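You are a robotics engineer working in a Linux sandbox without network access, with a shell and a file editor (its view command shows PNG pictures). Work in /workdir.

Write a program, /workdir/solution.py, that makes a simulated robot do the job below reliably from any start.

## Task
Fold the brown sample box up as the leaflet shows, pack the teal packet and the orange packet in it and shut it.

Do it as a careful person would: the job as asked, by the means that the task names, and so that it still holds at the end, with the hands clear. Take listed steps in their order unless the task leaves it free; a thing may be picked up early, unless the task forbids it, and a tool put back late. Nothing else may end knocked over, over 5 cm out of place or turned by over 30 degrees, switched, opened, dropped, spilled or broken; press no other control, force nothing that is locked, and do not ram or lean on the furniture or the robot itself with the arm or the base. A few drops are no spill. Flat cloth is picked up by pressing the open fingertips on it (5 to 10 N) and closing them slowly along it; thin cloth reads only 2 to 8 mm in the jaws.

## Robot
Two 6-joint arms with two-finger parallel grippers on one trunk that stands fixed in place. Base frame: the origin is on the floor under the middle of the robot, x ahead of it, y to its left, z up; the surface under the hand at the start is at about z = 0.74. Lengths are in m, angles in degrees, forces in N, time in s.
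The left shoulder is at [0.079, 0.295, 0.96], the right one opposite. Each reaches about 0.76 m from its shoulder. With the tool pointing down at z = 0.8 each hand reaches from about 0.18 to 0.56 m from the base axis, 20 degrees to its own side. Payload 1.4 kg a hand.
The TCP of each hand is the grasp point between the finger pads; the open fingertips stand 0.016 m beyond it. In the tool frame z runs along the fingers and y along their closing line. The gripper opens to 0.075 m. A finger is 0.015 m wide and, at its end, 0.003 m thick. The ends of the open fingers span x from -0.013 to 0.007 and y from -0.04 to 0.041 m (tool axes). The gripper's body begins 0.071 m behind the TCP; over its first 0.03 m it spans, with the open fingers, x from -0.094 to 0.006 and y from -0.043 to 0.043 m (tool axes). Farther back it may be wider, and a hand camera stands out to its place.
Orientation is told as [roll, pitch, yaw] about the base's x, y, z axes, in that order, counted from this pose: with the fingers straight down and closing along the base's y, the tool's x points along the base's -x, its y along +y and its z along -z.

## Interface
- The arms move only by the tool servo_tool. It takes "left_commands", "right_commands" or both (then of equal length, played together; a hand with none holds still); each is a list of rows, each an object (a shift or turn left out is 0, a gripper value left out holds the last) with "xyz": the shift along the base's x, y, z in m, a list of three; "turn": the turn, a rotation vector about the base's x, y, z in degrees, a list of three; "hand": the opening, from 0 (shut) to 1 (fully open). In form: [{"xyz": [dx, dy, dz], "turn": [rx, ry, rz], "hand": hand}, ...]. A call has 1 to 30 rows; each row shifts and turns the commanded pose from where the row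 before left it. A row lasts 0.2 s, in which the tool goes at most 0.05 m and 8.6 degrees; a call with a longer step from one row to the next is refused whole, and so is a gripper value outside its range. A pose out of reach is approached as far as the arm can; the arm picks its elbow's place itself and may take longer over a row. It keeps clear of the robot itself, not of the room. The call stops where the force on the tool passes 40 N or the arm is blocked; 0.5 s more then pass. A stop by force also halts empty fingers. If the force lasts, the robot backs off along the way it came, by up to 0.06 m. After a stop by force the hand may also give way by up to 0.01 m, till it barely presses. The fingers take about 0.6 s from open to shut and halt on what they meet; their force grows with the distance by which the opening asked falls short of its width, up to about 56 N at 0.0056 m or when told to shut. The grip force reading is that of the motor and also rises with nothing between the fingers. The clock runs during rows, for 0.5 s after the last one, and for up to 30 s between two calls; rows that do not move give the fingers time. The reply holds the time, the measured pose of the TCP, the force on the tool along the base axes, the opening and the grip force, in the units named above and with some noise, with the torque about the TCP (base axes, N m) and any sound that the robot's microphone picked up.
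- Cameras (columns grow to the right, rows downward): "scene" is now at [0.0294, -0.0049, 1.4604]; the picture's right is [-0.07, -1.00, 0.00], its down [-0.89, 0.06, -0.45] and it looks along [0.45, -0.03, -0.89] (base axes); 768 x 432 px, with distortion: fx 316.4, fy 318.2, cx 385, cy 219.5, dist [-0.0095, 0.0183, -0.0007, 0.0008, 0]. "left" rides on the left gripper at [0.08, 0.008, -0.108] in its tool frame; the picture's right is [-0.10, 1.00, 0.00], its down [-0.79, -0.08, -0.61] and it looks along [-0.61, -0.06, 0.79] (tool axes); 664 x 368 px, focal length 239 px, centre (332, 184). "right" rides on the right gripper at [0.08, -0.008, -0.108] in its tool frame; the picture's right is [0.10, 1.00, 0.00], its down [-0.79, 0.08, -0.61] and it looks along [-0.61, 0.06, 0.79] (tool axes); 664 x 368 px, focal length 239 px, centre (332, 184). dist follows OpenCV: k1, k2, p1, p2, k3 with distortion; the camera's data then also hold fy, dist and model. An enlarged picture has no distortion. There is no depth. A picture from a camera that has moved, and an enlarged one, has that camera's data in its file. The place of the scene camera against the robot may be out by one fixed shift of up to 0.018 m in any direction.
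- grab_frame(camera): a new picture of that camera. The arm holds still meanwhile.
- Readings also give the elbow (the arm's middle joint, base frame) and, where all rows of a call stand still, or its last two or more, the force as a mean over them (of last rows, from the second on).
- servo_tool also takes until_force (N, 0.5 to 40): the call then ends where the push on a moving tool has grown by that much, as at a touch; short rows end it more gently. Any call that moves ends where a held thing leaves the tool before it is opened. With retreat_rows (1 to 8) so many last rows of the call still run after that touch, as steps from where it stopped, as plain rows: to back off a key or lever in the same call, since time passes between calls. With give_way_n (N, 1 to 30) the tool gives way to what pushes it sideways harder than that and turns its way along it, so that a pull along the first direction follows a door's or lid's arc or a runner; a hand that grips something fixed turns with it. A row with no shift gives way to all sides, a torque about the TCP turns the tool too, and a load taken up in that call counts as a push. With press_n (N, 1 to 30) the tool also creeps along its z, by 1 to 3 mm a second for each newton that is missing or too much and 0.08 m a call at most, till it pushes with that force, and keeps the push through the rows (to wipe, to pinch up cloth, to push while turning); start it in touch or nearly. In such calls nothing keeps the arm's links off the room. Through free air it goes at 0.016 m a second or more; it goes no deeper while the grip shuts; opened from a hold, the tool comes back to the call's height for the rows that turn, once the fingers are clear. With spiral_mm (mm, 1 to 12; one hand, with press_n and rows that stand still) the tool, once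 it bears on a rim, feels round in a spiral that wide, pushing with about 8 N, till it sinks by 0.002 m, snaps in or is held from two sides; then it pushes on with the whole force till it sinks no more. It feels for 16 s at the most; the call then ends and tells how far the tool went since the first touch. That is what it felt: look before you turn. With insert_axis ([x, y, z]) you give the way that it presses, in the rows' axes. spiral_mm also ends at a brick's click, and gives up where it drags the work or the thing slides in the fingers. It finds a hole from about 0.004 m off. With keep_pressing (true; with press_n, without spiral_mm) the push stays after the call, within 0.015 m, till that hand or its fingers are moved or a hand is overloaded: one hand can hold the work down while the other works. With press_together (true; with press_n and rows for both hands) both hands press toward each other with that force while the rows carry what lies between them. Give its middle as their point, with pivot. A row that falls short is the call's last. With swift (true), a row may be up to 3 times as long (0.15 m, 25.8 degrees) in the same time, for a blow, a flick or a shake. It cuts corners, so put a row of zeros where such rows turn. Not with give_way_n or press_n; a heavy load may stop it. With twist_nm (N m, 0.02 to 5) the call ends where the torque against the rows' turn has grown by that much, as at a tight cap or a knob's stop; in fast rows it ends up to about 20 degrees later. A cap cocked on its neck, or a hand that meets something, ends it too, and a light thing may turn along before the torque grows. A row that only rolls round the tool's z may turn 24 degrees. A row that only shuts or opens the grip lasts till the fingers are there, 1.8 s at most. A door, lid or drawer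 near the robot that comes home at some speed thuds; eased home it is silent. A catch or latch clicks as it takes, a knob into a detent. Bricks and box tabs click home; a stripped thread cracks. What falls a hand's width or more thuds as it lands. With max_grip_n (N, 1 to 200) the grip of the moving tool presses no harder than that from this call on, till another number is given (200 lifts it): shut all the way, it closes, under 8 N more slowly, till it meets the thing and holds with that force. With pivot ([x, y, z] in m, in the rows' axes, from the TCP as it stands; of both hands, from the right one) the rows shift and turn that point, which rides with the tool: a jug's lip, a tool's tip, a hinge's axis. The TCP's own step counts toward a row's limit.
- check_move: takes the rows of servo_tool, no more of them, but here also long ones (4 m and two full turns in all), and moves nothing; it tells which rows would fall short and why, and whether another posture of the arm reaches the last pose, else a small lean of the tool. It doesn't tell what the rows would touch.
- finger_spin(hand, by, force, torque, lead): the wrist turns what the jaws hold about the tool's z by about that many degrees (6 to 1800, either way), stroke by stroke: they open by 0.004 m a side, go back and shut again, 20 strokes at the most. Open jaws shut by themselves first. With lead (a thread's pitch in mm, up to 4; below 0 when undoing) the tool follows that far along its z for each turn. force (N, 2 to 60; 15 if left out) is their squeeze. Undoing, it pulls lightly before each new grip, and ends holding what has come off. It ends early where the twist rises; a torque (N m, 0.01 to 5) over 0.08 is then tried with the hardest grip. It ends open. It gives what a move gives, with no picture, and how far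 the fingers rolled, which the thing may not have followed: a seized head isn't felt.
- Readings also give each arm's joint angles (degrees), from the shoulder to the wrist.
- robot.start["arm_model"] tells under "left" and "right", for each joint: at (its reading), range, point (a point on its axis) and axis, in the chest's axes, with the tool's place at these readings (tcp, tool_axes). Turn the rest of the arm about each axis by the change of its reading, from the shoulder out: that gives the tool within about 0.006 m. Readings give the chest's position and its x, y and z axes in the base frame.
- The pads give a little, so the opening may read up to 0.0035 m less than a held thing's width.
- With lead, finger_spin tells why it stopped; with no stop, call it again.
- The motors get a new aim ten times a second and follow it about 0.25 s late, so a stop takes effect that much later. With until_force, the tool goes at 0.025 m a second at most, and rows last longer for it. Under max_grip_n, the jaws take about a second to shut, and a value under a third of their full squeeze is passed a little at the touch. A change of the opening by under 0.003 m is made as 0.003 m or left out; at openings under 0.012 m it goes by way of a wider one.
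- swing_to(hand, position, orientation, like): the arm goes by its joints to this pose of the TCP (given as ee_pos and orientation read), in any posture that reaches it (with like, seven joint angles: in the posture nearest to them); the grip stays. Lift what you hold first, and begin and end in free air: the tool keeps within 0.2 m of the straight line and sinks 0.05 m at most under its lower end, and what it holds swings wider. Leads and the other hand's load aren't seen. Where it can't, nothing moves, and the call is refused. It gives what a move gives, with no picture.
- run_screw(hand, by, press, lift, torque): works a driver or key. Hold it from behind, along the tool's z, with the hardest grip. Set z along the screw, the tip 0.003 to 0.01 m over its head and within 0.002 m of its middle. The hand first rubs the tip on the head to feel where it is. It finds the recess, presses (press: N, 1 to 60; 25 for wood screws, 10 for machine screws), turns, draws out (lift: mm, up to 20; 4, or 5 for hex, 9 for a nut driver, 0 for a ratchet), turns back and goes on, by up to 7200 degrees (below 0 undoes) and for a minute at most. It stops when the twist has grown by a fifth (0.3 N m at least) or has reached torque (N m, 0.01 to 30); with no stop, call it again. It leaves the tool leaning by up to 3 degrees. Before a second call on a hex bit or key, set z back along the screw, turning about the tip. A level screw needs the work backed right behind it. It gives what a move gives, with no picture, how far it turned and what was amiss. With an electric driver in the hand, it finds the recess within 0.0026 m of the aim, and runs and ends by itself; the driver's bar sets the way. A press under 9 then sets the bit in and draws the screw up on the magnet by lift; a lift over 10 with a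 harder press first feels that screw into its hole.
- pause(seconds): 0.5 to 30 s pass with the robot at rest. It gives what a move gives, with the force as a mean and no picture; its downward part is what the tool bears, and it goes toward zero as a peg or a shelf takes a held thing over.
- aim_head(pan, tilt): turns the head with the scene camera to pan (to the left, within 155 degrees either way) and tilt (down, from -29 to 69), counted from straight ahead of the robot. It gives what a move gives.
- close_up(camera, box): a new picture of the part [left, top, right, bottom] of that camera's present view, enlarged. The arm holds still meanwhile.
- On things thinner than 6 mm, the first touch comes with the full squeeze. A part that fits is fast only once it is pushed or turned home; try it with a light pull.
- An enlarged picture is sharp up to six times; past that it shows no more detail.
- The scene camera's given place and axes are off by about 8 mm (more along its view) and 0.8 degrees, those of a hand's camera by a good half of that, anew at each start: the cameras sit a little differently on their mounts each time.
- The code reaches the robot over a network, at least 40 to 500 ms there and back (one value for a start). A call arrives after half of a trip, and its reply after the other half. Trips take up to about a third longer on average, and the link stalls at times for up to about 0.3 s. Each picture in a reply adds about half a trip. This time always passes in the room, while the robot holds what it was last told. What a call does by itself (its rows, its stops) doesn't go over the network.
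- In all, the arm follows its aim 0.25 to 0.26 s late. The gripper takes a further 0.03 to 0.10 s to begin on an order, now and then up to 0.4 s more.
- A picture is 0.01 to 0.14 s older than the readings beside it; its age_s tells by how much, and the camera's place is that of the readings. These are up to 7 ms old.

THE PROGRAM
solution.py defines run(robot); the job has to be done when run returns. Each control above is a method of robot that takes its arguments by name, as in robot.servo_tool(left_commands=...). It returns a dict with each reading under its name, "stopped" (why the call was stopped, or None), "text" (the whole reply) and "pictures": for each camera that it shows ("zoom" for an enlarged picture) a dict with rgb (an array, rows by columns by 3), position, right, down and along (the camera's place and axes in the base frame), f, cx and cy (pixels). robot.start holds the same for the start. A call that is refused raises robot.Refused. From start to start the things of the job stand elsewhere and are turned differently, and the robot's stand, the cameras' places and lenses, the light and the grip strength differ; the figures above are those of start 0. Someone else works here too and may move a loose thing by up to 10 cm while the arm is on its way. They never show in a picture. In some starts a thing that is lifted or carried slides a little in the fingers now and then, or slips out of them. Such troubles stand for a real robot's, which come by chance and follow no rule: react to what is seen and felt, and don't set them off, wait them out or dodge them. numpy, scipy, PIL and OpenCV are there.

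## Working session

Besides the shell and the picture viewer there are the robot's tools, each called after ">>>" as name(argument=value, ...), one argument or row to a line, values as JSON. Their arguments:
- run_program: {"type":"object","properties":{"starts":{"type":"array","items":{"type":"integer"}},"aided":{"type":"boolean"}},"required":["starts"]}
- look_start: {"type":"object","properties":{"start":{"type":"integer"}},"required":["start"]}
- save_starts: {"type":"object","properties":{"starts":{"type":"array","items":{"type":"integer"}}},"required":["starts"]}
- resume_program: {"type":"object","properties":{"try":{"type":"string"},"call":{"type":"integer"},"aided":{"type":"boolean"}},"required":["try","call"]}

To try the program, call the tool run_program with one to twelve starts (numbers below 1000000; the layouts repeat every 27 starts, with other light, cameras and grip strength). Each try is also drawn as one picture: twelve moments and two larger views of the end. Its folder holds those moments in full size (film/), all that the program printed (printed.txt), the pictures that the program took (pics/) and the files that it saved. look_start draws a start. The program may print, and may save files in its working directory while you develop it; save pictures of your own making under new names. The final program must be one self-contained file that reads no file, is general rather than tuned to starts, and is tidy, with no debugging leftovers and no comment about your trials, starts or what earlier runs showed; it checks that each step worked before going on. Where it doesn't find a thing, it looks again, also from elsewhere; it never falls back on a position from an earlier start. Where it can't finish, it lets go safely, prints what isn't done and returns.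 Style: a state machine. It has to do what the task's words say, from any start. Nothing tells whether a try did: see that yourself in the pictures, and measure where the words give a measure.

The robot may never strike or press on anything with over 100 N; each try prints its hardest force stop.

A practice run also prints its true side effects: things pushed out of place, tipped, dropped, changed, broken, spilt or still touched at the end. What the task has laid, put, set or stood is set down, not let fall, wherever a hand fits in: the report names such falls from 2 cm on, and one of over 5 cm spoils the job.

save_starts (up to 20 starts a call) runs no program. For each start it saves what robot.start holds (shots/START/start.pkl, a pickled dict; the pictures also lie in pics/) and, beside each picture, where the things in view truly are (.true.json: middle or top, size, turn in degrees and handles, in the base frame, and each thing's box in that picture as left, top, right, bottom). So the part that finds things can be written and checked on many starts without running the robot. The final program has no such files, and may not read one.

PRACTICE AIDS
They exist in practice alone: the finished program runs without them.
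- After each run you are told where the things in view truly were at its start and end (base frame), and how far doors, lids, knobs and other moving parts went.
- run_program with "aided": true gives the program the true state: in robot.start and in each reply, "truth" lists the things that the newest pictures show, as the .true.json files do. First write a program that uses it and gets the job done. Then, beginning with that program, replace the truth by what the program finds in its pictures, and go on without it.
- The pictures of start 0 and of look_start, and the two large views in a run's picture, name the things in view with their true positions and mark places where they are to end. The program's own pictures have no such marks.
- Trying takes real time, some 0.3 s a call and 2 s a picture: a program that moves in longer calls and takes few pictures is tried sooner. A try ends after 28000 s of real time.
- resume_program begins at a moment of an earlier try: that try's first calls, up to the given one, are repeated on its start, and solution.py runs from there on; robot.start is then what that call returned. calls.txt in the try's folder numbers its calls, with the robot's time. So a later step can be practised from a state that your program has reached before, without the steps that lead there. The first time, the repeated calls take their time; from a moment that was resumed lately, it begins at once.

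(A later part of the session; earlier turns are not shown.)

```bash
cd /workdir; cat src/h_work.py src/i_job.py
```

```text
# ---------------------------------------------------------------- skills

CAMERA_IN_TOOL = np.array([0.08, 0.0, -0.108])
SIGHT_IN_TOOL = unit([-0.3, 0.0, 0.95])
PARKED = np.array([45.0, 10.0, 95.0, 74.0, 0.0, 5.0])
LEAN_ON = 8 * MM
PRESS_ON = 14 * MM
SLIP = 1.1


class Bench:
    """What is known of the table and the things on it, and the skills that work with them."""

    def __init__(self, robot):
        self.rig = Rig(robot)
        self.left, self.right = self.rig.arms
        self.rng = np.random.default_rng(0)
        self.carton = None
        self.corner = (0.0, -1.0)
        self.things = np.zeros((0, 3))
        self.packets = {}
        self.held = {}
        self.overview = None

    def surroundings(self, arm=None, but=None):
        """All but the carton and the packet named; the other arm counts if this one is given."""
        clouds = [pose(PACKET_DOTS) for colour, pose in self.packets.items() if colour != but]
        found = Obstacles(self.corner, self.things).plus(*clouds)
        other = self.rig.other(arm)
        return found.beside(other, [other.joints], other.width) if arm else found

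    def obstacles(self, arm):
        return self.surroundings(arm).plus(self.carton.dots())

    def travel(self, arm, goal, opening=None, obstacles=None):
        """Go through free air to a pose or to joints."""
        joints = arm.joints_for(goal) if isinstance(goal, Pose) else goal
        if spare(joints) < 0:
            raise Trouble(f"the {arm.name} arm cannot reach there")
        opening = arm.opening if opening is None else opening
        path = route(arm, joints, obstacles or self.obstacles(arm), max(opening, arm.opening))
        self.rig.drive({arm: path}, openings={arm: opening})

    def park(self, arm):
        self.travel(arm, PARKED * [arm.side, 1, 1, 1, 1, arm.side], WIDE)

    def lookouts(self, arm, target, obstacles, gap, count, far=0.27):
        """Joints from which the hand's camera has the target in plain sight."""
        found = []
        for _ in range(200 * count):
            R = axes(turn(toward(self.rng.uniform(0, 360)), self.rng.uniform(0, 60)) @ -UP,
                     toward(self.rng.uniform(0, 360)))
            joints = arm.joints_for(Pose(target - R @ (SIGHT_IN_TOOL * self.rng.uniform(0.18, far) + CAMERA_IN_TOOL), R))
            if spare(joints) > 6 and (R @ SIGHT_IN_TOOL)[2] < -0.55 and obstacles.gap(arm, joints, WIDE) > gap:
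                found.append(joints)
                if len(found) == count:
                    break
        return found

    def stand_by(self, arm):
        """Take the hand to its own side of the carton, where its camera looks at it."""
        self.let_go(arm)
        middle = self.carton.at(0, 0, 25)
        options = self.lookouts(arm, middle, self.obstacles(arm), 0.03, 60, far=0.33)

        def cost(joints):
            beside = (arm.side * (hand_skin(arm.pose_of(joints), WIDE) - middle)[:, 1]).min()
            return 3000 * max(0.0, 0.12 - beside) + np.abs(joints - arm.wanted).max()

        if options:
            self.travel(arm, min(options, key=cost), WIDE)
        else:
            self.park(arm)

    def close_view(self, points):
        """An enlarged picture of these points from the scene camera."""
        pixels = self.overview.project(points)[0]
        middle, size = (pixels.max(0) + pixels.min(0)) / 2, self.overview.size
        half = min(max(((np.ptp(pixels, axis=0) + 30) / size).max(), 0.2), 1.0) * size / 2
        middle = np.clip(middle, half, size - half)
        return self.rig.view("scene", [*(middle - half), *(middle + half)])

    def look(self, **doubt):
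        """Measure the carton anew."""
        views = [self.close_view(self.carton.corners())] + [self.rig.view(arm.name) for arm in self.rig.arms]
        self.carton = self.measure(views, doubt)

    def measure(self, views, doubt):
        return refine(self.carton, views, {"shift": (0.02, 0.02, 0), "turn": (0, 0, 8), **doubt}, (16, 10, 6, 4, 3, 2, 1.5))[0]

    def choose(self, options, plan, obstacles=None, least=0.2):
        """The pinch, out of these, that best leads the carton through the plan."""
        pinch, score = best_pinch(options, plan, obstacles or self.surroundings(), self.carton)
        self.note("pinch", options[0].arm.name, options[0].name, round(score, 2), pinch and pinch.choice)
        if score < least:
            raise Trouble(f"the {options[0].arm.name} hand has no good grip on the {options[0].name}")
        return pinch

    def make_way(self, arm, postures):
        """Take the other hand, if it is idle, out of the way of these postures."""
        other = self.rig.other(arm)
        swept = Obstacles(self.corner).beside(arm, postures, AJAR)
        if other not in self.held and swept.gap(other, other.joints, other.width) < 0.05:
            self.park(other)

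    def take(self, pinch, plan, **doubt):
        """Close the fingers on the panel, after a last look; returns the plan fitted to where the carton lies."""
        arm, expected = pinch.arm, self.carton
        self.let_go(arm)
        self.make_way(arm, pinch.sweep(self.carton, plan))
        self.travel(arm, pinch.entry(self.carton, plan[0]).back(RUN_UP), AJAR)
        self.look(**{pinch.name: 6, **doubt})
        plan = [carton.moved(self.carton.laid().pose @ expected.laid().pose.inverse()) for carton in plan]
        pose = pinch.entry(self.carton, plan[0])
        self.rig.follow(arm, [pose.back(RUN_UP)])
        self.rig.settle(arm, 2 * MM)
        self.rig.follow(arm, [pose])
        self.rig.settle(arm)
        self.held[arm] = pinch
        self.rig.grip(arm, 0.0, max_grip_n=200)
        if not 1 * MM < arm.width < 5 * MM:
            raise Trouble(f"the {arm.name} fingers did not close on the {pinch.name}")
        self.carton = plan[0]
        return plan

    def grasp(self, options, plan, least=0.2):
        """Have one of these pinches on the carton, fit for the plan; keeps a grip that will do."""
        arm = options[0].arm
        obstacles = self.surroundings(arm if self.rig.other(arm) in self.held else None)
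        held = self.held.get(arm)
        if held and held.name == options[0].name and best_pinch([held], plan, obstacles)[1] > max(least, 0.6):
            self.make_way(arm, held.sweep(self.carton, plan)[1:])
            return plan
        return self.take(self.choose(options, plan, obstacles, least), plan)

    def lead(self, arm, *cartons, press=LEAN_ON, pace=0.6):
        """Bring the carton by the pinched panel through these states, leaning on the table."""
        states = through([self.carton, *cartons], 8)
        self.rig.follow(arm, [self.held[arm].on(carton) + -press * UP for carton in states], pace)
        self.carton = states[-1]

    def let_go(self, arm):
        if arm in self.held:
            if self.held.pop(arm):
                self.rig.grip(arm, AJAR)
            self.rig.follow(arm, [Pose(arm.pose.p, arm.goal.R).back(RUN_UP)])

    def pin(self, arm, pose):
        """Press the carton onto the table with the shut fingertips."""
        self.let_go(arm)
        self.make_way(arm, [arm.joints_for(pose)])
        self.travel(arm, pose + 0.03 * UP, 0.0)
        self.rig.settle(arm, 3 * MM)
        self.held[arm] = None
        self.rig.follow(arm, [pose + -PRESS_ON * UP], 0.3)

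    def slide(self, shift):
        """Push the flat blank along the table under the right hand's fingertips."""
        pose, score = best_pin(self.right, self.carton, [(-20, 30), (-20, 0), (-20, -30)], self.surroundings(), shift)
        if score < 0.3:
            raise Trouble("the blank is out of reach")
        self.pin(self.right, pose)
        self.rig.follow(self.right, [self.right.goal + SLIP * shift], 0.3)
        self.carton = self.carton.moved(Pose(shift))
        self.let_go(self.right)


# ---------------------------------------------------------------- the job

EARS = ["back ear-", "back ear+", "front ear-", "front ear+"]


class Job(Bench):
    """The state machine. Each state does one step, checks it and returns the next state."""

    def survey(self):
        for arm in self.rig.arms:
            self.rig.swing(arm, PARKED * [arm.side, 1, 1, 1, 1, arm.side])
        for pan, tilt in ((0, 58), (-20, 52), (20, 52)):
            self.rig.call("aim_head", pan=pan, tilt=tilt)
            self.overview = self.rig.view("scene")
            guesses = blank_guesses(self.overview)
            view = self.close_view(np.vstack([guess.corners() for guess in guesses]))
            fits = [refine(guess, [view], {"shift": (0.02, 0.02, 0), "turn": (0, 0, 5)})[0] for guess in guesses]
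            self.carton = max(fits, key=lambda fit: agreement(fit, [view])[0])
            if agreement(self.carton, [view])[0] > 0.2:
                self.take_stock()
                return self.calibrate
        raise Trouble("the blank is not to be seen")

    def take_stock(self):
        """Find the table's edges, the packets and the other things in the overview."""
        self.corner = table_corner(self.overview, self.carton)
        view = self.close_view([[x, y, TABLE] for x in (0.22, 0.75) for y in (-0.15, 0.42)])
        found = {colour: find_packet(view, colour) or find_packet(self.overview, colour) for colour in COLOURS}
        self.packets = {colour: pose for colour, pose in found.items() if pose}
        known = [self.carton.corners([name]) for name in NAMES] + [p(PACKET_CORNERS) for p in self.packets.values()]
        self.things = other_things(self.overview, self.corner, known)

    def calibrate(self):
        calibration = Calibration(self.rig, self.carton)
        calibration.sight(self.close_view(self.carton.corners()), (8, 6, 4, 3, 2, 1.5))
        for arm in self.rig.arms:
            obstacles = self.obstacles(arm).plus(self.carton.dots() + 0.02 * UP)
            options = [joints for far in (0.25, 0.33) for y in (-40, 30, 90)
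                       for joints in self.lookouts(arm, self.carton.at(0, y), obstacles, 0.025, 40, far)]
            chosen = options[:1]
            while len(chosen) < 9:
                chosen.append(max(options, key=lambda q: min(np.linalg.norm((q - c)[3:] * [1, 1, 0.6]) for c in chosen)))
            for joints in sorted(chosen, key=lambda q: q[5]):
                self.travel(arm, joints, WIDE, obstacles)
                calibration.sight(self.rig.view(arm.name), (28, 20, 14, 10, 7, 5, 3, 2, 1.5))
                calibration.solve()
            self.park(arm)
        for view in list(calibration.sightings):
            calibration.sight(view, (8, 6, 4, 3, 2, 1.5))
        calibration.solve()
        self.note("calibration", calibration)
        self.carton = calibration.carton
        self.overview = self.rig.view("scene")
        self.take_stock()
        return self.first_side

    def edge_plan(self, name, carton):
        """The pinches and the plan for raising a side that overhangs the table's edge, and their rating."""
        inward = carton.moved(Pose([0, 0.03, 0]))
        options, best = pinches(self.right, name, [23], [0, -20, 20, -35, 35], range(-60, 31, 10)), (None, -1.0)
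        for first in (12, 22):
            plan = [carton.bent({name: first}), carton.bent({name: 50}), inward.bent({name: 100})]
            score = best_pinch(options, plan, self.surroundings(self.right), carton, 0.9)[1]
            best = max(best, (plan, score), key=lambda pair: pair[1])
        return options, *best

    def first_side(self):
        """Slide the side that faces right over the table's edge, where it can be pinched, and raise it."""
        name = "side+" if self.carton.yaw < 0 else "side-"
        for _ in range(6):
            options, plan, score = self.edge_plan(name, self.carton)
            if score > 0.7:
                break
            x, y, _ = self.carton.pose.p
            shifts = [np.array([np.clip(x, 0.39, 0.42) - x, self.corner[1] + inside * MM - y, 0])
                      for inside in range(85, 45, -5)]
            shift, score = easiest(shifts, lambda s, _: self.edge_plan(name, self.carton.moved(Pose(s)))[2], 0.9)
            self.note("shift", shift, score)
            if score < 0.3:
                raise Trouble("no way to pinch the first side")
            self.slide(shift - [0, 6 * MM, 0])
            self.stand_by(self.right)
            self.look()
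        else:
            raise Trouble("the blank would not slide to the table's edge")
        self.lead(self.right, *self.grasp(options, plan)[1:])
        self.lead(self.right, self.carton.bent({name: 60}))
        return self.second_side

    def side_of(self, arm):
        return "side+" if arm is self.right else "side-"

    def carry(self, goal):
        """Bring the carton by a side wall to that place, with as many grips as it takes."""
        raised = [name for name in ("side+", "side-") if self.carton.angles[name] > 30]
        for _ in range(4):
            distance, angle = self.carton.pose.apart(goal.pose)
            if distance < 0.01 and angle < 3:
                return
            ways = [(pinches(arm, name, [23], [0, -25, 25], [0, -15, 15, -30, 30, -45, 45]),
                     between(self.carton, Carton(goal.pose, self.carton.angles), share))
                    for share in (1.0, 0.7, 0.4) for arm in (self.right, self.left) for name in raised]
            (options, plan), _ = easiest(ways, lambda way, _: best_pinch(*way, self.surroundings(), self.carton, 0.6)[1], 0.6)
            self.let_go(self.rig.other(options[0].arm))
            self.lead(options[0].arm, *self.grasp(options, plan)[1:], press=2 * MM)
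        raise Trouble("the carton could not be brought into place")

    def arrange(self, rate, yaws=range(-210, -59, 15), enough=0.9):
        """See that the carton lies where the next step is rated well enough, moving it no farther than need be."""
        rest = cKDTree(self.surroundings().points)

        def rating(place, floor):
            room = (place.dots().mean(0)[:2] - self.corner - 0.02).min() / 0.02
            if room > floor:
                swept = np.vstack([carton.dots()[::3] for carton in between(self.carton, place, size=15)[1:]])
                room = min(room, rest.query(swept, distance_upper_bound=0.05)[0].min() / 0.02)
            return min(room, rate(place)) if room > floor else room

        if rate(self.carton) < 0.8 * enough:
            stations = itertools.product((0.38, 0.42, 0.46), self.corner[1] + np.array([0.08, 0.12, 0.16, 0.2]), yaws)
            places = sorted((Carton.lying(*place, self.carton.angles) for place in stations),
                            key=lambda place: np.dot(place.pose.apart(self.carton.pose), [500, 1]))
            place, score = easiest(places, rating, enough)
            self.note("arrange", place and (place.pose.p[:2], round(place.yaw)), round(score, 2))
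            if score < 0.2:
                raise Trouble("there is no place for the carton that suits the next step")
            self.carry(place)

    def prepare(self, ways, **where):
        """Arrange the carton for one of the ways, each some pinches and what gives their plan, and take hold.

        Returns the arm and the plan.
        """
        def best(carton):
            return easiest(ways, lambda way, _: best_pinch(way[0], way[1](carton), self.surroundings(), carton, 0.9)[1], 0.9)

        self.arrange(lambda carton: best(carton)[1], **where)
        options, plan_for = best(self.carton)[0] or ways[0]
        self.let_go(self.rig.other(options[0].arm))
        return options[0].arm, self.grasp(options, plan_for(self.carton))

    def team_up(self, strokes, holds, **where):
        """Arrange the carton for one of the strokes, have the other hand hold it by one of its pinches, and get ready."""
        def team(carton):
            found, around = {}, self.surroundings()

            def rate(stroke, floor):
                score = stroke.rate(carton, around)
                if score > max(floor, 0.0):
                    found[stroke], room = best_pin(self.rig.other(stroke.arm), carton, holds,
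                                                   around.beside(stroke.arm, stroke.sweep(carton), AJAR))
                    score = min(score, room)
                return score

            stroke, score = easiest(strokes, rate, 0.9)
            return stroke, found.get(stroke), score

        self.arrange(lambda carton: team(carton)[2], **where)
        for arm in self.rig.arms:
            self.let_go(arm)
        stroke, hold, score = team(self.carton)
        self.note("pinch", stroke and stroke.arm.name, round(score, 2))
        if score < 0.1:
            raise Trouble("there is no room for both hands at the carton")
        self.pin(self.rig.other(stroke.arm), hold)
        self.travel(stroke.arm, *stroke.on(self.carton)[0])
        self.look()
        self.rig.follow(stroke.arm, [stroke.on(self.carton)[0][0]])
        self.rig.settle(stroke.arm)
        return stroke

    def perform(self, stroke):
        for opening, stage in itertools.groupby(stroke.on(self.carton), key=lambda pair: pair[1]):
            poses = [pose for pose, _ in stage]
            self.rig.follow(stroke.arm, poses, 0.3, opening)
            for _ in range(3):
                short = (stroke.arm.pose.p - poses[-1].p)[2]
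                self.note("stage", round(opening / MM), ((stroke.arm.pose.p - poses[-1].p) / MM).round())
                if short < 3 * MM or (poses[-1].p - stroke.arm.goal.p)[2] > 0.025:
                    break
                self.rig.follow(stroke.arm, [stroke.arm.goal + -min(short, 0.012) * UP], 0.2)

    def overbend(self, arm, plan, dwell, rest, press=LEAN_ON):
        """Hold the pinched panel well past its place, so that it springs back to about there."""
        name = self.held[arm].name
        self.lead(arm, *plan[1:], press=press)
        for _ in range(math.ceil(dwell / 30)):
            self.rig.wait(dwell / math.ceil(dwell / 30))
        self.note("overbent")
        self.lead(arm, self.carton.bent({name: rest}), press=press)
        self.lead(arm, self.carton.laid(), press=0)
        self.let_go(arm)
        self.look(**{name: 10})

    def second_side(self):
        """Tip the blank by the side that is held, so that the other hand can pinch the other side."""
        name = "side-"
        self.carry(Carton.lying(0.38, -0.05, -80))
        flat = self.carton.bent({"side+": 48})
        self.lead(self.right, *self.grasp(pinches(self.right, "side+", [23], [0], range(-45, 46, 15)),
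                                          [self.carton, flat.pitched(262, 18)])[1:], press=0)
        self.stand_by(self.left)
        self.look(**{"side+": 8})
        flat = self.carton.laid()
        plan = [self.carton.bent({name: 15}), flat.bent({name: 50}), flat.bent({name: 100})]
        plan = self.take(self.choose(pinches(self.left, name, [23], [0, -20, 20], range(-30, 61, 10)), plan), plan)
        self.let_go(self.right)
        self.park(self.right)
        self.lead(self.left, *plan[1:])
        self.lead(self.left, self.carton.bent({name: 60}))
        return self.crease_sides

    def crease_sides(self):
        for arm, angle, dwell in ((self.left, 147, 20), (self.right, 141, 60)):
            name = self.side_of(arm)
            options = pinches(arm, name, [23, 28], [0], arm.side * np.arange(-30, 61, 10))
            plan = self.prepare(options, lambda carton: [carton, carton.bent({name: angle})])
            self.let_go(self.rig.other(arm))
            self.overbend(arm, self.grasp(options, plan)[-1], dwell, 86, LEAN_ON)
        return self.ears

    def ears(self):
        """Turn in an ear that is not yet in, bearing on the far end of its side so that the blank stays put."""
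        def way(name, arm):
            down, end = (1 if name in ("front ear+", "back ear-") else -1), (1 if "back" in name else -1)

            def plan_for(carton):
                upright = carton.bent({PANELS[name].parent: 89})
                return [upright] + [c.pitched(58 * end, -3 * end) for c in (upright, upright.bent({name: 153}))]

            return pinches(arm, name, [45], [0, -6 * down], down * np.array([90, 75, 105, 60])), plan_for

        ways = [way(name, arm) for name in EARS if self.carton.angles[name] < 78 for arm in (self.right, self.left)]
        if not ways:
            return self.front
        self.overbend(*self.prepare(ways), 15, 88, 6 * MM)
        return self.ears

    def roll(self, name, holds):
        """Fold a wall up by rolling the carton over that crease and back, so that the table does the bending."""
        y = PANELS[name].pivot[1] / MM

        def plan_for(carton):
            return [carton.pitched(y, np.sign(y) * a).bent({name: a}) for a in steps(0, 88, 11)]

        arm, plan = self.prepare([(options, plan_for) for options in holds])
        self.lead(arm, *plan[1:], press=6 * MM)
        self.rig.wait(10)
        self.note("rolled")
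        self.lead(arm, *plan[-2::-1], press=2 * MM)
        self.carton = self.carton.bent({name: 45})
        self.let_go(arm)
        self.look(**{name: 15})

    def front(self):
        self.roll("front", [pinches(arm, name, [23], [0, -25, 25], [0, -15, 15, -30, 30, -45, 45])
                            for arm in (self.right, self.left) for name in ("side+", "side-")])
        return self.inner

    def inner(self):
        """Push the inner wall over the ears with one finger, then squeeze it against the front wall."""
        now = Carton(Pose(), self.carton.angles)
        up = now.bent({"front": 90, "top": now.angles["top"] + 15})
        way = []
        for state in through([now.bent({"front": now.angles["front"] - 20}), up, up.bent({"top": 92, "inner": 18})], 15):
            face, edge = (state.on("inner", 0, -116.5 - out, -2)[1:] / MM for out in (31, 45))
            z = min(face[1], edge[1] - 17) if edge[0] < face[0] else face[1]
            way.append((min(face[0], edge[0] - 0.36 * (edge[1] - z)) - 27, z, 50))
        way = [(way[0][0], way[0][1] + 40, 50), *way, (-48, 25, 42), (-52, 16, 30), (-56, 12, 18)]
        strokes = [Stroke(arm, "front", way, axes(turn([0, 1, 0], lean) @ -UP, np.array([0, flip, 0])))
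                   for lean in (0, -15, 15, -30, 30) for arm in self.rig.arms for flip in (1, -1)]
        for stroke in strokes:
            stroke.fixed = [name for name in stroke.fixed if "front" not in name]
        stroke = self.team_up(strokes, [(x, y) for y in (95, 135, 175) for x in (0, -40, 40)])
        self.perform(stroke)
        for force in (15, 30, 56):
            self.rig.grip(stroke.arm, 0.0, max_grip_n=force)
            self.note("squeezed", force, stroke.arm.width)
        self.carton = self.carton.bent({"front": 90, "top": 90, "inner": 90})
        self.let_go(self.rig.other(stroke.arm))
        self.held[stroke.arm] = stroke
        self.let_go(stroke.arm)
        self.look()
        return None

    def note(self, *what):
        pass


def run(robot):
    state = Job(robot).survey
    while state:
        state = state()
```

```bash
cd /workdir; cat src/d_vision.py src/e_find.py
```

```text
# ---------------------------------------------------------------- seeing

def edge_marks(spacing=7 * MM):
    """Points along the blank's edges: panel, place, direction, outward normal, hinge or -1."""
    marks = []

    def add(index, a, b, inside, hinge=-1, skip=()):
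        length = np.linalg.norm(b - a)
        along = (b - a) / length
        out = np.cross(along, UP)
        out *= np.sign(out @ ((a + b) / 2 - inside))
        count = int(round(length / spacing))
        for k in range(count):
            p = a + (b - a) * (k + 0.5) / count
            if not any(child.covers((p + out * MM)[None])[0] for child in skip):
                marks.append((index, p, along, out, hinge))

    for index, (name, panel) in enumerate(PANELS.items()):
        children = [p for p in PANELS.values() if p.parent == name]
        middle = panel.outline.mean(0)
        for a, b in zip(panel.outline, panel.outline[1:]):
            if name != "base":
                add(index, a, b, middle, skip=children)
        if name != "base":
            add(index, panel.outline[-1], panel.outline[0], middle, index)
    for slot in SLOTS:
        for a, b in ((slot[0], slot[1]), (slot[2], slot[3])):
            add(0, a, b, (a + b) - slot.mean(0))
    return [np.array(column) for column in zip(*marks)]


MARK_PANEL, MARK_PLACE, MARK_ALONG, MARK_OUT, MARK_HINGE = edge_marks()
MARK_PARENT = np.array([NAMES.index(PANELS[NAMES[i]].parent or "base") for i in MARK_PANEL])
MOVED_BY = np.array([[NAMES[i] in carried_by(name) for name in HINGES] for i in MARK_PANEL])


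def step(x, at, width):
    return 0.5 + 0.5 * np.tanh((x - at) / width)


def tints(rgb, blur=0.8):
    """Log brightness, red over green and green over blue."""
    logs = np.log(cv2.GaussianBlur(np.float32(rgb), (0, 0), blur) + 4.0)
    return np.dstack([logs.mean(2), logs[..., 0] - logs[..., 1], logs[..., 1] - logs[..., 2]])


def grey_of(tint, guess):
    """The tint that grey things have in a picture, or the guess where it shows too few of them."""
    pixels = tint[::4, ::4].reshape(-1, 3)
    pixels = pixels[(pixels[:, 0] > np.percentile(pixels[:, 0], 90) - 0.9) & (pixels[:, 0] < 5.45), 1:]
    grey = np.array(guess)
    for reach in (0.22, 0.16, 0.12):
        near = pixels[np.linalg.norm(pixels - grey, axis=1) < reach]
        if len(near) < 0.08 * len(pixels):
            return np.array(guess)
        grey = np.median(near, axis=0)
    return grey


class View:
    """A picture with its camera, whose axes are the picture's right, down and along."""

    def __init__(self, picture, grey=(0.0, 0.05)):
        self.rgb = np.asarray(picture["rgb"])
        given = np.column_stack([picture["right"], picture["down"], picture["along"]])
        self.place(Pose(picture["position"], Rotation.from_matrix(given).as_matrix()))
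        self.f = np.array([picture["f"], picture.get("fy", picture["f"])], float)
        self.middle = np.array([picture["cx"], picture["cy"]], float) - 0.5
        self.size = np.array(self.rgb.shape[1::-1])
        if "dist" in picture:
            K = np.array([[self.f[0], 0, self.middle[0]], [0, self.f[1], self.middle[1]], [0, 0, 1]])
            self.rgb = cv2.undistort(self.rgb, K, np.array(picture["dist"], float))
        tint = tints(self.rgb)
        self.grey = grey_of(tint, grey)
        self.tint = tint - np.float32([0, *self.grey])
        red, yellow = cv2.GaussianBlur(self.tint[..., 1:], (0, 0), 0.8).transpose(2, 0, 1)
        self.card = np.float32(step(yellow, 0.2, 0.07) * step(red, 0.06, 0.05) * (1 - step(red, 0.6, 0.08)))
        self.layers = np.dstack([self.tint, self.card])
        self.screen = np.full(self.card.shape, 9.0, np.float32)

    def place(self, camera):
        self.camera, self.position, self.R = camera, camera.p, camera.R

    def hide_behind(self, bodies):
        """Note what these convex bodies, each a set of points, cover."""
        seen = [self.project(body) for body in bodies]
        seen = [(pixels[depth > 0.01], depth[depth > 0.01].min()) for pixels, depth in seen if (depth > 0.01).sum() > 3]
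        for pixels, depth in sorted(seen, key=lambda pair: -pair[1]):
            cv2.fillConvexPoly(self.screen, cv2.convexHull(np.int32(pixels)), float(depth))
        self.screen = cv2.erode(self.screen, np.ones((7, 7)))

    def project(self, points):
        local = (np.atleast_2d(points) - self.position) @ self.R
        depth = np.maximum(local[:, 2], 1e-3)
        return self.middle + self.f * local[:, :2] / depth[:, None], local[:, 2]

    def rays(self, pixels):
        pixels = np.atleast_2d(pixels)
        return np.column_stack([(pixels - self.middle) / self.f, np.ones(len(pixels))]) @ self.R.T

    def onto(self, pixels, height):
        rays = self.rays(pixels)
        return self.position + rays * ((height - self.position[2]) / rays[:, 2])[:, None]

    def shows(self, pixels, rim=3):
        return ((pixels > rim) & (pixels < self.size - 1 - rim)).all(-1)

    def read(self, layer, pixels):
        flat = np.float32(np.clip(pixels, -9e3, 9e3)).reshape(len(pixels), -1, 2)
        values = cv2.remap(layer, flat[..., 0], flat[..., 1], cv2.INTER_LINEAR, borderMode=cv2.BORDER_REPLICATE)
        return values.reshape(pixels.shape[:-1] + layer.shape[2:])


def first_hits(frames, eye, rays, skip=None, rim=0.0):
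    """How far along each ray (1 = its full length) it first meets a panel."""
    nearest = np.full(len(rays), np.inf)
    for index, name in enumerate(NAMES):
        frame = frames[name]
        start, way = (eye - frame.p) @ frame.R, rays @ frame.R
        reach = -start[2] / np.where(np.abs(way[:, 2]) < 1e-9, 1e-9, way[:, 2])
        hit = (reach > 0) & PANELS[name].covers(start + way * reach[:, None], rim)
        if skip is not None:
            hit &= (skip != index).all(0)
        nearest = np.where(hit, np.minimum(nearest, reach), nearest)
    return nearest


class Outline:
    """The edges of a carton that a view should show, with how each should look."""

    def __init__(self, carton, view, wanted=None):
        frames = carton.frames
        R = np.array([frames[n].R for n in NAMES])[MARK_PANEL]
        shift = np.array([frames[n].p for n in NAMES])[MARK_PANEL]
        place = np.einsum("nij,nj->ni", R, MARK_PLACE) + shift
        bend = np.array([0.0] + [carton.angles[n] for n in HINGES])[MARK_PANEL]
        crease = MARK_HINGE >= 0
        pixels, depth = view.project(place)
        keep = view.shows(pixels) & (depth > 0.03) & (depth < view.read(view.screen, pixels))
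        keep &= ~crease | (bend > 25)
        if wanted is not None:
            keep &= wanted
        ids = np.flatnonzero(keep)
        skip = np.array([MARK_PANEL[ids], np.where(crease[ids], MARK_PARENT[ids], -1)])
        lifted = place[ids] - view.position
        ids = ids[first_hits(frames, view.position, lifted, skip, 1.2 * MM) > 1 - 2.5 * MM / depth[ids]]

        R, place, pixels, crease = R[ids], place[ids], pixels[ids], crease[ids]
        along, out = np.einsum("nij,nj->ni", R, MARK_ALONG[ids]), np.einsum("nij,nj->ni", R, MARK_OUT[ids])
        sight = view.position - place
        face = R[:, :, 2] * np.sign((R[:, :, 2] * sight).sum(1))[:, None]
        tangent = view.project(place + along * MM)[0] - pixels
        scale = view.f[0] * MM / depth[ids]
        self.length = np.linalg.norm(tangent, axis=1)
        tangent /= self.length[:, None] + 1e-9
        normal = tangent[:, ::-1] * [1, -1]

        def across(offset):
            return ((view.project(place + offset)[0] - pixels) * normal).sum(1)

        normal *= np.where(across(out * MM) < 0, -1, 1)[:, None]
        near, far = across(face * HALF), across(-face * HALF)
        beyond = view.rays(pixels + normal * (np.maximum(4 * scale, 3))[:, None])
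        self.free = np.isinf(first_hits(frames, view.position, beyond, rim=MM))
        self.inner = np.where(crease & self.free, 1.5 * scale, near)
        self.outer = np.where(crease, self.inner, np.maximum(near, far))
        self.weight = np.where(crease & ~self.free, 0.4, 1.0) * np.minimum(self.length / scale * 1.5, 1)
        self.ids, self.place, self.pixels, self.depth = ids, place, pixels, depth[ids]
        self.tangent, self.normal, self.scale = tangent, normal, scale

    def likeness(self, view, offsets):
        """How much (0 to 1) the picture looks like each edge, when shifted across itself by the offsets."""
        def strip(shift):
            across = (offsets[None] + shift[:, None])[..., None, None] * self.normal[:, None, None]
            sideways = np.array([-1.0, -0.5, 0.0, 0.5, 1.0])[:, None] * (self.tangent * np.minimum(
                2.5 * self.length, 6)[:, None])[:, None, None]
            return view.read(view.layers, self.pixels[:, None, None] + across + sideways).mean(2)

        def contrast(a, b):
            change = np.linalg.norm((a - b)[..., :3] * [1, 1.5, 1.5], axis=-1)
            return change ** 2 / (change ** 2 + 0.2 ** 2)

        inside, outside = strip(self.inner - 3), strip(self.outer + 3)
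        edge = (contrast(strip(self.inner - 1), strip(self.inner + 1))
                + contrast(strip(self.outer - 1), strip(self.outer + 1))) / 2
        card = np.maximum(inside[..., 3], 0.15)
        return card * np.where(self.free[:, None], (0.15 + 0.85 * edge) * (1 - 0.85 * outside[..., 3]),
                               edge * (0.5 + 0.5 * outside[..., 3]))

    def pull(self, view, reach):
        """For each edge the shift (pixels) to its likeliest place within about reach, and the trust in it."""
        count = int(np.ceil(2.5 * reach / 0.75))
        offsets = np.arange(-count, count + 1) * 0.75
        like = self.likeness(view, offsets)
        shown = view.shows(self.pixels[:, None] + offsets[None, :, None] * self.normal[:, None])
        odds = like ** 3 * shown * np.exp(-0.5 * (offsets / reach) ** 2)
        total = odds.sum(1) + 1e-9
        shift = odds @ offsets / total
        spread = odds @ offsets ** 2 / total - shift ** 2
        return shift, self.weight * total / (total + 0.1) * reach ** 2 / (reach ** 2 + spread)

    def slopes(self, view):
        """Pixels across each edge per metre that its point moves in the room."""
        local = (self.place - view.position) @ view.R
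        g = self.normal * view.f / self.depth[:, None]
        return np.column_stack([g, -(g * local[:, :2]).sum(1) / self.depth]) @ view.R.T


def refine(carton, views, doubt, reaches=(8, 6, 4, 3, 2, 1.5, 1.5)):
    """Fit the carton's edges to the views.

    doubt gives the standard error of the first guess: "shift" (m) and "turn" (degrees) along
    the room's axes, and degrees under a crease's name. Returns the carton and the covariance left.
    """
    sigma = np.concatenate([np.broadcast_to(doubt.get("shift", 0.0), 3),
                            np.radians(np.broadcast_to(doubt.get("turn", 0.0), 3)),
                            np.radians([doubt.get(n, 0.0) for n in HINGES])]) + 1e-7
    first, state = carton, np.zeros(len(sigma))
    for reach in reaches:
        H, g = np.diag(sigma ** -2.0), -state / sigma ** 2
        for view in views:
            outline = Outline(carton, view)
            if not len(outline.ids):
                continue
            shift, trust = outline.pull(view, reach)
            slope = outline.slopes(view)
            J = [slope, np.cross(outline.place - carton.pose.p, slope)]
            for k, name in enumerate(HINGES):
                pivot, axis = carton.hinge(name)
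                way = np.cross(axis, outline.place - pivot)
                J.append(((way * slope).sum(1) * MOVED_BY[outline.ids, k])[:, None])
            J = np.hstack(J)
            weight = trust / (2.0 + 0.3 * reach ** 2)
            H += J.T @ (J * weight[:, None])
            g += J.T @ (shift * weight)
        state = state + np.linalg.solve(H, g)
        carton = Carton(Pose(first.pose.p + state[:3], twist(state[3:6]) @ first.pose.R),
                        {n: first.angles[n] + np.degrees(a) for n, a in zip(HINGES, state[6:])})
    return carton, np.linalg.inv(H)


def agreement(carton, views, slack=1.5, names=None):
    """The mean likeness of the edges that should show, and their number."""
    wanted = None if names is None else np.isin(MARK_PANEL, [NAMES.index(n) for n in names])
    total = count = 0.0
    for view in views:
        outline = Outline(carton, view, wanted)
        if len(outline.ids):
            like = outline.likeness(view, np.linspace(-slack, slack, 1 + 2 * int(np.ceil(slack)))).max(1)
            total += like @ outline.weight
            count += outline.weight.sum()
    return total / (count + 1e-6), count



# ---------------------------------------------------------------- finding things

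CELL = 4 * MM
MAP_X, MAP_Y = np.arange(0.0, 1.1, CELL), np.arange(-0.6, 0.7, CELL)
MAP = np.dstack([*np.meshgrid(MAP_X, MAP_Y, indexing="ij"), np.full((len(MAP_X), len(MAP_Y)), TABLE)])
PACKET = np.array([48, 75, 18]) * MM
PACKET_CORNERS = np.array(list(itertools.product((-0.5, 0.5), repeat=3))) * PACKET
PACKET_DOTS = np.array(list(itertools.product(*(steps(-h, h, 10 * MM) for h in PACKET / 2))))
COLOURS = ("teal", "orange")


def from_above(view, layer):
    """A layer of the view drawn on the map of the table's plane, and where the view shows that plane."""
    pixels = view.project(MAP.reshape(-1, 3))[0].reshape(*MAP.shape[:2], 2)
    return view.read(layer, pixels), view.shows(pixels) & (view.read(view.screen, pixels) > 5)


def blank_guesses(view):
    """Flat cartons that match the brown of the view best, one for each way round."""
    card, shown = from_above(view, view.card)
    brown = np.float32((card - 0.5) * shown)
    reach, found = 76, []
    padded = cv2.copyMakeBorder(brown, *[reach] * 4, cv2.BORDER_CONSTANT)
    for yaw in range(0, 360, 4):
        shape = np.zeros((2 * reach + 1,) * 2, np.float32)
        for panel in PANELS.values():
            cells = (panel.outline @ turn(UP, yaw).T)[:, 1::-1] / CELL + reach
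            cv2.fillPoly(shape, [np.int32(np.round(cells))], 1.0)
        match = cv2.matchTemplate(padded, 2 * shape - cv2.dilate(shape, np.ones((11, 11))), cv2.TM_CCORR)
        cell = np.unravel_index(match.argmax(), match.shape)
        found.append((match[cell], yaw, cell))
    best = max(found)
    other = max(f for f in found if abs(wrap(f[1] - best[1])) > 90)
    return [Carton.lying(*MAP[cell][:2], yaw) for _, yaw, cell in (best, other)]


def table_corner(view, carton):
    """The x of the table's front edge and the y of its right edge, from where its light top ends."""
    light = from_above(view, view.tint[..., 0])[0]
    middle = carton.at(0, 0)

    def edge(strip, places, low, high):
        rise = np.percentile(strip[4:] - strip[:-4], 60, axis=1)
        rise = np.where((places[2:-2] > low) & (places[2:-2] < high), np.maximum(rise, 0), 0)
        near = np.abs(np.arange(len(rise)) - rise.argmax()) < 5
        return np.average(places[2:-2][near], weights=rise[near] ** 2 + 1e-9)

    right = edge(light[(MAP_X > 0.32) & (MAP_X < 0.5)].T, MAP_Y, middle[1] - 0.45, middle[1])
    front = edge(light[:, (MAP_Y > right) & (MAP_Y < 0.3)], MAP_X, 0.1, middle[0])
    return front, right


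def other_things(view, corner, known):
    """Points on all that stands on the table besides the known bodies, taken as half as tall as it looks long."""
    tint, shown = from_above(view, view.tint)
    light = np.uint8(np.clip(tint[..., 0] * 45, 0, 255))
    odd = np.abs(np.float32(light) - cv2.medianBlur(light, 31)) > 0.33 * 45
    odd |= np.linalg.norm(tint[..., 1:], axis=2) > 0.3
    covered = np.zeros(odd.shape, np.uint8)
    for body in known:
        flat = view.onto(view.project(body)[0], TABLE)
        cv2.fillConvexPoly(covered, cv2.convexHull(np.int32((flat - MAP[0, 0])[:, 1::-1] / CELL)), 1)
    odd &= shown & (cv2.dilate(covered, np.ones((9, 9))) == 0)
    odd &= (MAP[..., 0] > corner[0] + 0.03) & (MAP[..., 1] > corner[1] + 0.02)
    odd = cv2.morphologyEx(np.uint8(odd), cv2.MORPH_CLOSE, np.ones((9, 9)))
    points = [np.zeros((0, 3))]
    for contour in cv2.findContours(odd, cv2.RETR_EXTERNAL, cv2.CHAIN_APPROX_NONE)[0]:
        rim = MAP[contour[::3, 0, 1], contour[::3, 0, 0]]
        if cv2.contourArea(contour) > 20:
            away = np.linalg.norm((rim - view.position)[:, :2], axis=1)
            height = np.clip(np.ptp(rim[:, 0]) * (view.position[2] - TABLE) / away.min() / 2, 0.04, 0.35)
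            points += [rim[away < away.min() + 0.15] + z * UP for z in steps(0.01, height, 0.025)]
    points = np.vstack(points)
    return points[points[:, 0] < 0.9]


def packet_mask(view, colour):
    red, yellow = view.tint[..., 1], view.tint[..., 2]
    mask = (red < -0.4) & (np.abs(yellow) < 0.2) if colour == "teal" else (red > 0.47) & (yellow > 0.4)
    return cv2.medianBlur(np.uint8(mask & (view.screen > 5)), 3)


def find_packet(view, colour, floor=TABLE):
    """The pose of a packet that lies flat at that height, from the outline of its colour, or None."""
    mask = cv2.morphologyEx(packet_mask(view, colour), cv2.MORPH_CLOSE, np.ones((5, 5)))
    ways = np.array([toward(a)[:2] for a in range(0, 360, 10)])
    best = (2.0 * MM, None)
    for contour in cv2.findContours(mask, cv2.RETR_EXTERNAL, cv2.CHAIN_APPROX_NONE)[0]:
        rim = np.float64(contour[:, 0])
        flat = view.onto(rim, floor + PACKET[2])
        area = cv2.contourArea(cv2.convexHull(np.float32(flat[:, :2]))) / (PACKET[0] * PACKET[1])
        if not 0.6 < area < 2.2 or not view.shows(rim, 1).all():
            continue
        extent = (rim @ ways.T).max(0) + 0.5
        scale = view.project(flat.mean(0))[1][0] / view.f[0]

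        def lying(x):
            return Pose([x[0], x[1], floor + PACKET[2] / 2], turn(UP, x[2]))

        def misfit(x):
            return ((view.project(lying(x)(PACKET_CORNERS))[0] @ ways.T).max(0) - extent) * scale - x[3]

        for yaw in (0, 60, 120):
            fit = least_squares(misfit, [*flat.mean(0)[:2], yaw, 0], x_scale=[MM, MM, 1, MM], loss="soft_l1", f_scale=MM)
            error = np.abs(fit.fun).mean() + max(0.0, abs(fit.x[3]) - 2 * MM - scale) / 2
            if error < best[0]:
                best = (error, lying(fit.x))
    return best[1]
```

```bash
cd /workdir; cat dev/build.py dev/off.py dev/vo.py; ls dev; ls runs | tail -8; ls runs/044_start0 runs/044_start0/film; tail -30 runs/044_start0/printed.txt
```

```text
#!/usr/bin/env python3
"""build.py [final] [truth] [ck=FILE] [goto=STATE] [stop=STATE] [x=EXTRA.py]"""
import sys,glob,base64,zlib
a=dict((x.split('=')+[True])[:2] for x in sys.argv[1:])
s=''.join(open(f).read() for f in sorted(glob.glob('/workdir/src/*.py')))
if 'final' not in a:
    r=base64.b64encode(zlib.compress(open(glob.glob(a['ck'])[0],'rb').read())).decode() if 'ck' in a else None
    s+=f"\nUSE_TRUTH={'truth' in a}\nFAST={'fast' in a}\nRESUME={r!r}\nGOTO={a.get('goto')!r}\nSTOP={a.get('stop')!r}\n"+open('/workdir/dev/harness.py').read()
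    if 'x' in a: s+='\n'+open(a['x']).read()
compile(s,'solution.py','exec');open('/workdir/solution.py','w').write(s)
"""offline: whole program + harness, with checkpoints"""
import glob,pickle,sys,json,time
for f in sorted(glob.glob('/workdir/src/*.py')): exec(compile(open(f).read(),f,'exec'))
USE_TRUTH=True;FAST=False;RESUME=GOTO=STOP=None
exec(compile(open('/workdir/dev/harness.py').read(),'harness','exec'))
st0=pickle.load(open('/workdir/shots/0/start.pkl','rb'));L,Rt=Arm('left',st0),Arm('right',st0)
def ck(f): return pickle.load(open(glob.glob('/workdir/runs/'+f+'*')[0],'rb'))[0]
def obs(f): return pickle.load(open(glob.glob('/workdir/runs/'+f+'*')[0],'rb'))
def draw(carton,view,col=(0,255,0),im=None,k=1):
    if im is None: im=cv2.resize(view.rgb[...,::-1].copy(),None,fx=k,fy=k)
    o=Outline(carton,view)
    for p,n,t,a,b,fr in zip(o.pixels,o.normal,o.tangent,o.inner,o.outer,o.free):
        for d in {a,b}:
            q=(p+n*d+.5)*k-.5
            cv2.line(im,tuple(np.int32((q-t*1.5)*16)),tuple(np.int32((q+t*1.5)*16)),col if fr else (255,255,0),1,cv2.LINE_AA,4)
    return im
def mont(ims,cols,f='/workdir/pics/m.png',size=None):
    size=size or ims[0].shape[1::-1]
    ims=[cv2.resize(i,size,interpolation=cv2.INTER_AREA) for i in ims];ims+=[np.zeros_like(ims[0])]*(-len(ims)%cols)
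    cv2.imwrite(f,np.vstack([np.hstack(ims[k:k+cols]) for k in range(0,len(ims),cols)]))
def posed(arm,pose,w=PINCHED):
    a=Arm(arm.name,st0);a.joints=a.wanted=a.joints_for(pose);a.pose=pose;a.width=a.opening=w;return a
def bodies(arm,pose,w=PINCHED): return np.vstack(arm.bodies(arm.joints_for(pose),w))
def fmt(r): return '   --    ' if r[0] is None else f'{r[1]:5.2f} '+str(r[0].choice).replace(' ','')
def cyl(x,y,r=.028,h=.055): return np.array([[x+r*np.cos(a),y+r*np.sin(a),TABLE+z] for a in np.arange(0,6.28,.5) for z in(.01,.03,h)])
exec(open('/workdir/dev/off.py').read())
ims=[]
for f in sys.argv[1:]:
    views,exp,a,k,t,fresh=obs(f);print(f,'T',tell(t))
    for v in views:
        c=refine(t,[v],{'shift':.02,'turn':(1,1,5)},(16,10,6,4,3,2,1.5))[0]
        print('  ',v.arm.name if v.arm else 'scene',((c.pose.p-t.pose.p)*1e3).round(1),np.degrees(twist_of(c.pose.R@t.pose.R.T)).round(1),np.round(agreement(t,[v]),2),np.round(agreement(c,[v]),2))
        ims.append(draw(t,v))
mont(ims,3,size=(664,368))
body.py
build.py
dv.py
e1.py
e2.py
e3.py
e4.py
e5.py
e6.py
e7.py
e8.py
e9.py
gapfit.py
harness.py
lay.py
layouts.pkl
lib.py
mk.sh
off.py
rect.py
s1.py
tr.py
v4.py
vo.py
x.py
037_start0
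038_start0
039_start0
040_start0
041_start0
042_start0
043_start0
044_start0
runs/044_start0:
calls.txt
film
film.png
printed.txt
solution.py

runs/044_start0/film:
00_757s.png
01_757s.png
02_757s.png
03_798s.png
04_798s.png
05_798s.png
06_798s.png
07_798s.png
08_798s.png
09_799s.png
10_799s.png
11_799s.png
 [298 t=759] pinch left 2.0 
 [305] look d=0mm (0.470,-0.046,0.741) yaw -149.4 tilt 0.0 s+=84 fe+=86 be+=86 s-=86 fe-=90 be-=87 f=50 t=1 i=1 w+=1
 [312 t=790] stage 50 [-2.  7. 10.] | T (0.470,-0.046,0.741) yaw -149.4 tilt 0.0 s+=88 fe+=98 be+=86 s-=88 fe-=97 be-=87 f=91 t=80 i=12 w+=1
 [313 t=792] stage 50 [-2.  6.  8.] | T (0.470,-0.046,0.741) yaw -149.4 tilt 0.0 s+=88 fe+=98 be+=86 s-=88 fe-=97 be-=87 f=91 t=82 i=13 w+=1
 [314 t=793] stage 50 [-2.  6.  6.] | T (0.470,-0.046,0.741) yaw -149.4 tilt 0.0 s+=89 fe+=98 be+=86 s-=89 fe-=97 be-=87 f=91 t=83 i=15 w+=1
 [316 t=795] stage 42 [ 4. -1.  6.] | T (0.470,-0.046,0.741) yaw -149.5 tilt 0.0 s+=91 fe+=93 be+=86 s-=91 fe-=93 be-=87 f=91 t=98 i=17 w+=1
 [317 t=797] stage 42 [ 5. -2.  4.] | T (0.470,-0.046,0.741) yaw -149.4 tilt 0.0 s+=91 fe+=92 be+=86 s-=91 fe-=93 be-=87 f=91 t=98 i=20 w+=1
 [318 t=798] stage 42 [ 5. -2.  2.] | T (0.470,-0.046,0.741) yaw -149.4 tilt 0.0 s+=91 fe+=92 be+=86 s-=91 fe-=92 be-=87 f=91 t=98 i=22 w+=1
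   !! 319 servo_tool stopped in row 2 (left hand): the held thing left the tool; the commanded pose is now the measured one ['stopped in row 2 (left hand): the held thing left the tool; the commanded pose is now the measured one']
Traceback (most recent call last):
  File "solution.py", line 1697, in run
    state=state()
  File "solution.py", line 1575, in inner
    self.perform(stroke)
    ~~~~~~~~~~~~^^^^^^^^
  File "solution.py", line 1475, in perform
    self.rig.follow(stroke.arm, poses, 0.3, opening)
    ~~~~~~~~~~~~~~~^^^^^^^^^^^^^^^^^^^^^^^^^^^^^^^^^
  File "solution.py", line 914, in follow
    self.drive({arm: path}, pace, None if opening is None else {arm: opening})
    ~~~~~~~~~~^^^^^^^^^^^^^^^^^^^^^^^^^^^^^^^^^^^^^^^^^^^^^^^^^^^^^^^^^^^^^^^^
  File "solution.py", line 906, in drive
    self.play(rows)
    ~~~~~~~~~^^^^^^
  File "solution.py", line 886, in play
    raise Trouble(f"a move was cut short ({reply['stopped'] or 'out of reach'})")
sol.Trouble: a move was cut short (stopped in row 2 (left hand): the held thing left the tool; the commanded pose is now the measured one)
     l err [0. 0. 0.] [0. 0. 0.] w 0.0283 F [-0.8, 0.2, -0.1]
     r err [-2.4  0.6 16. ] [-0.   0.5  0. ] w 0.0 F [0.4, 0.4, 0.4]
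```

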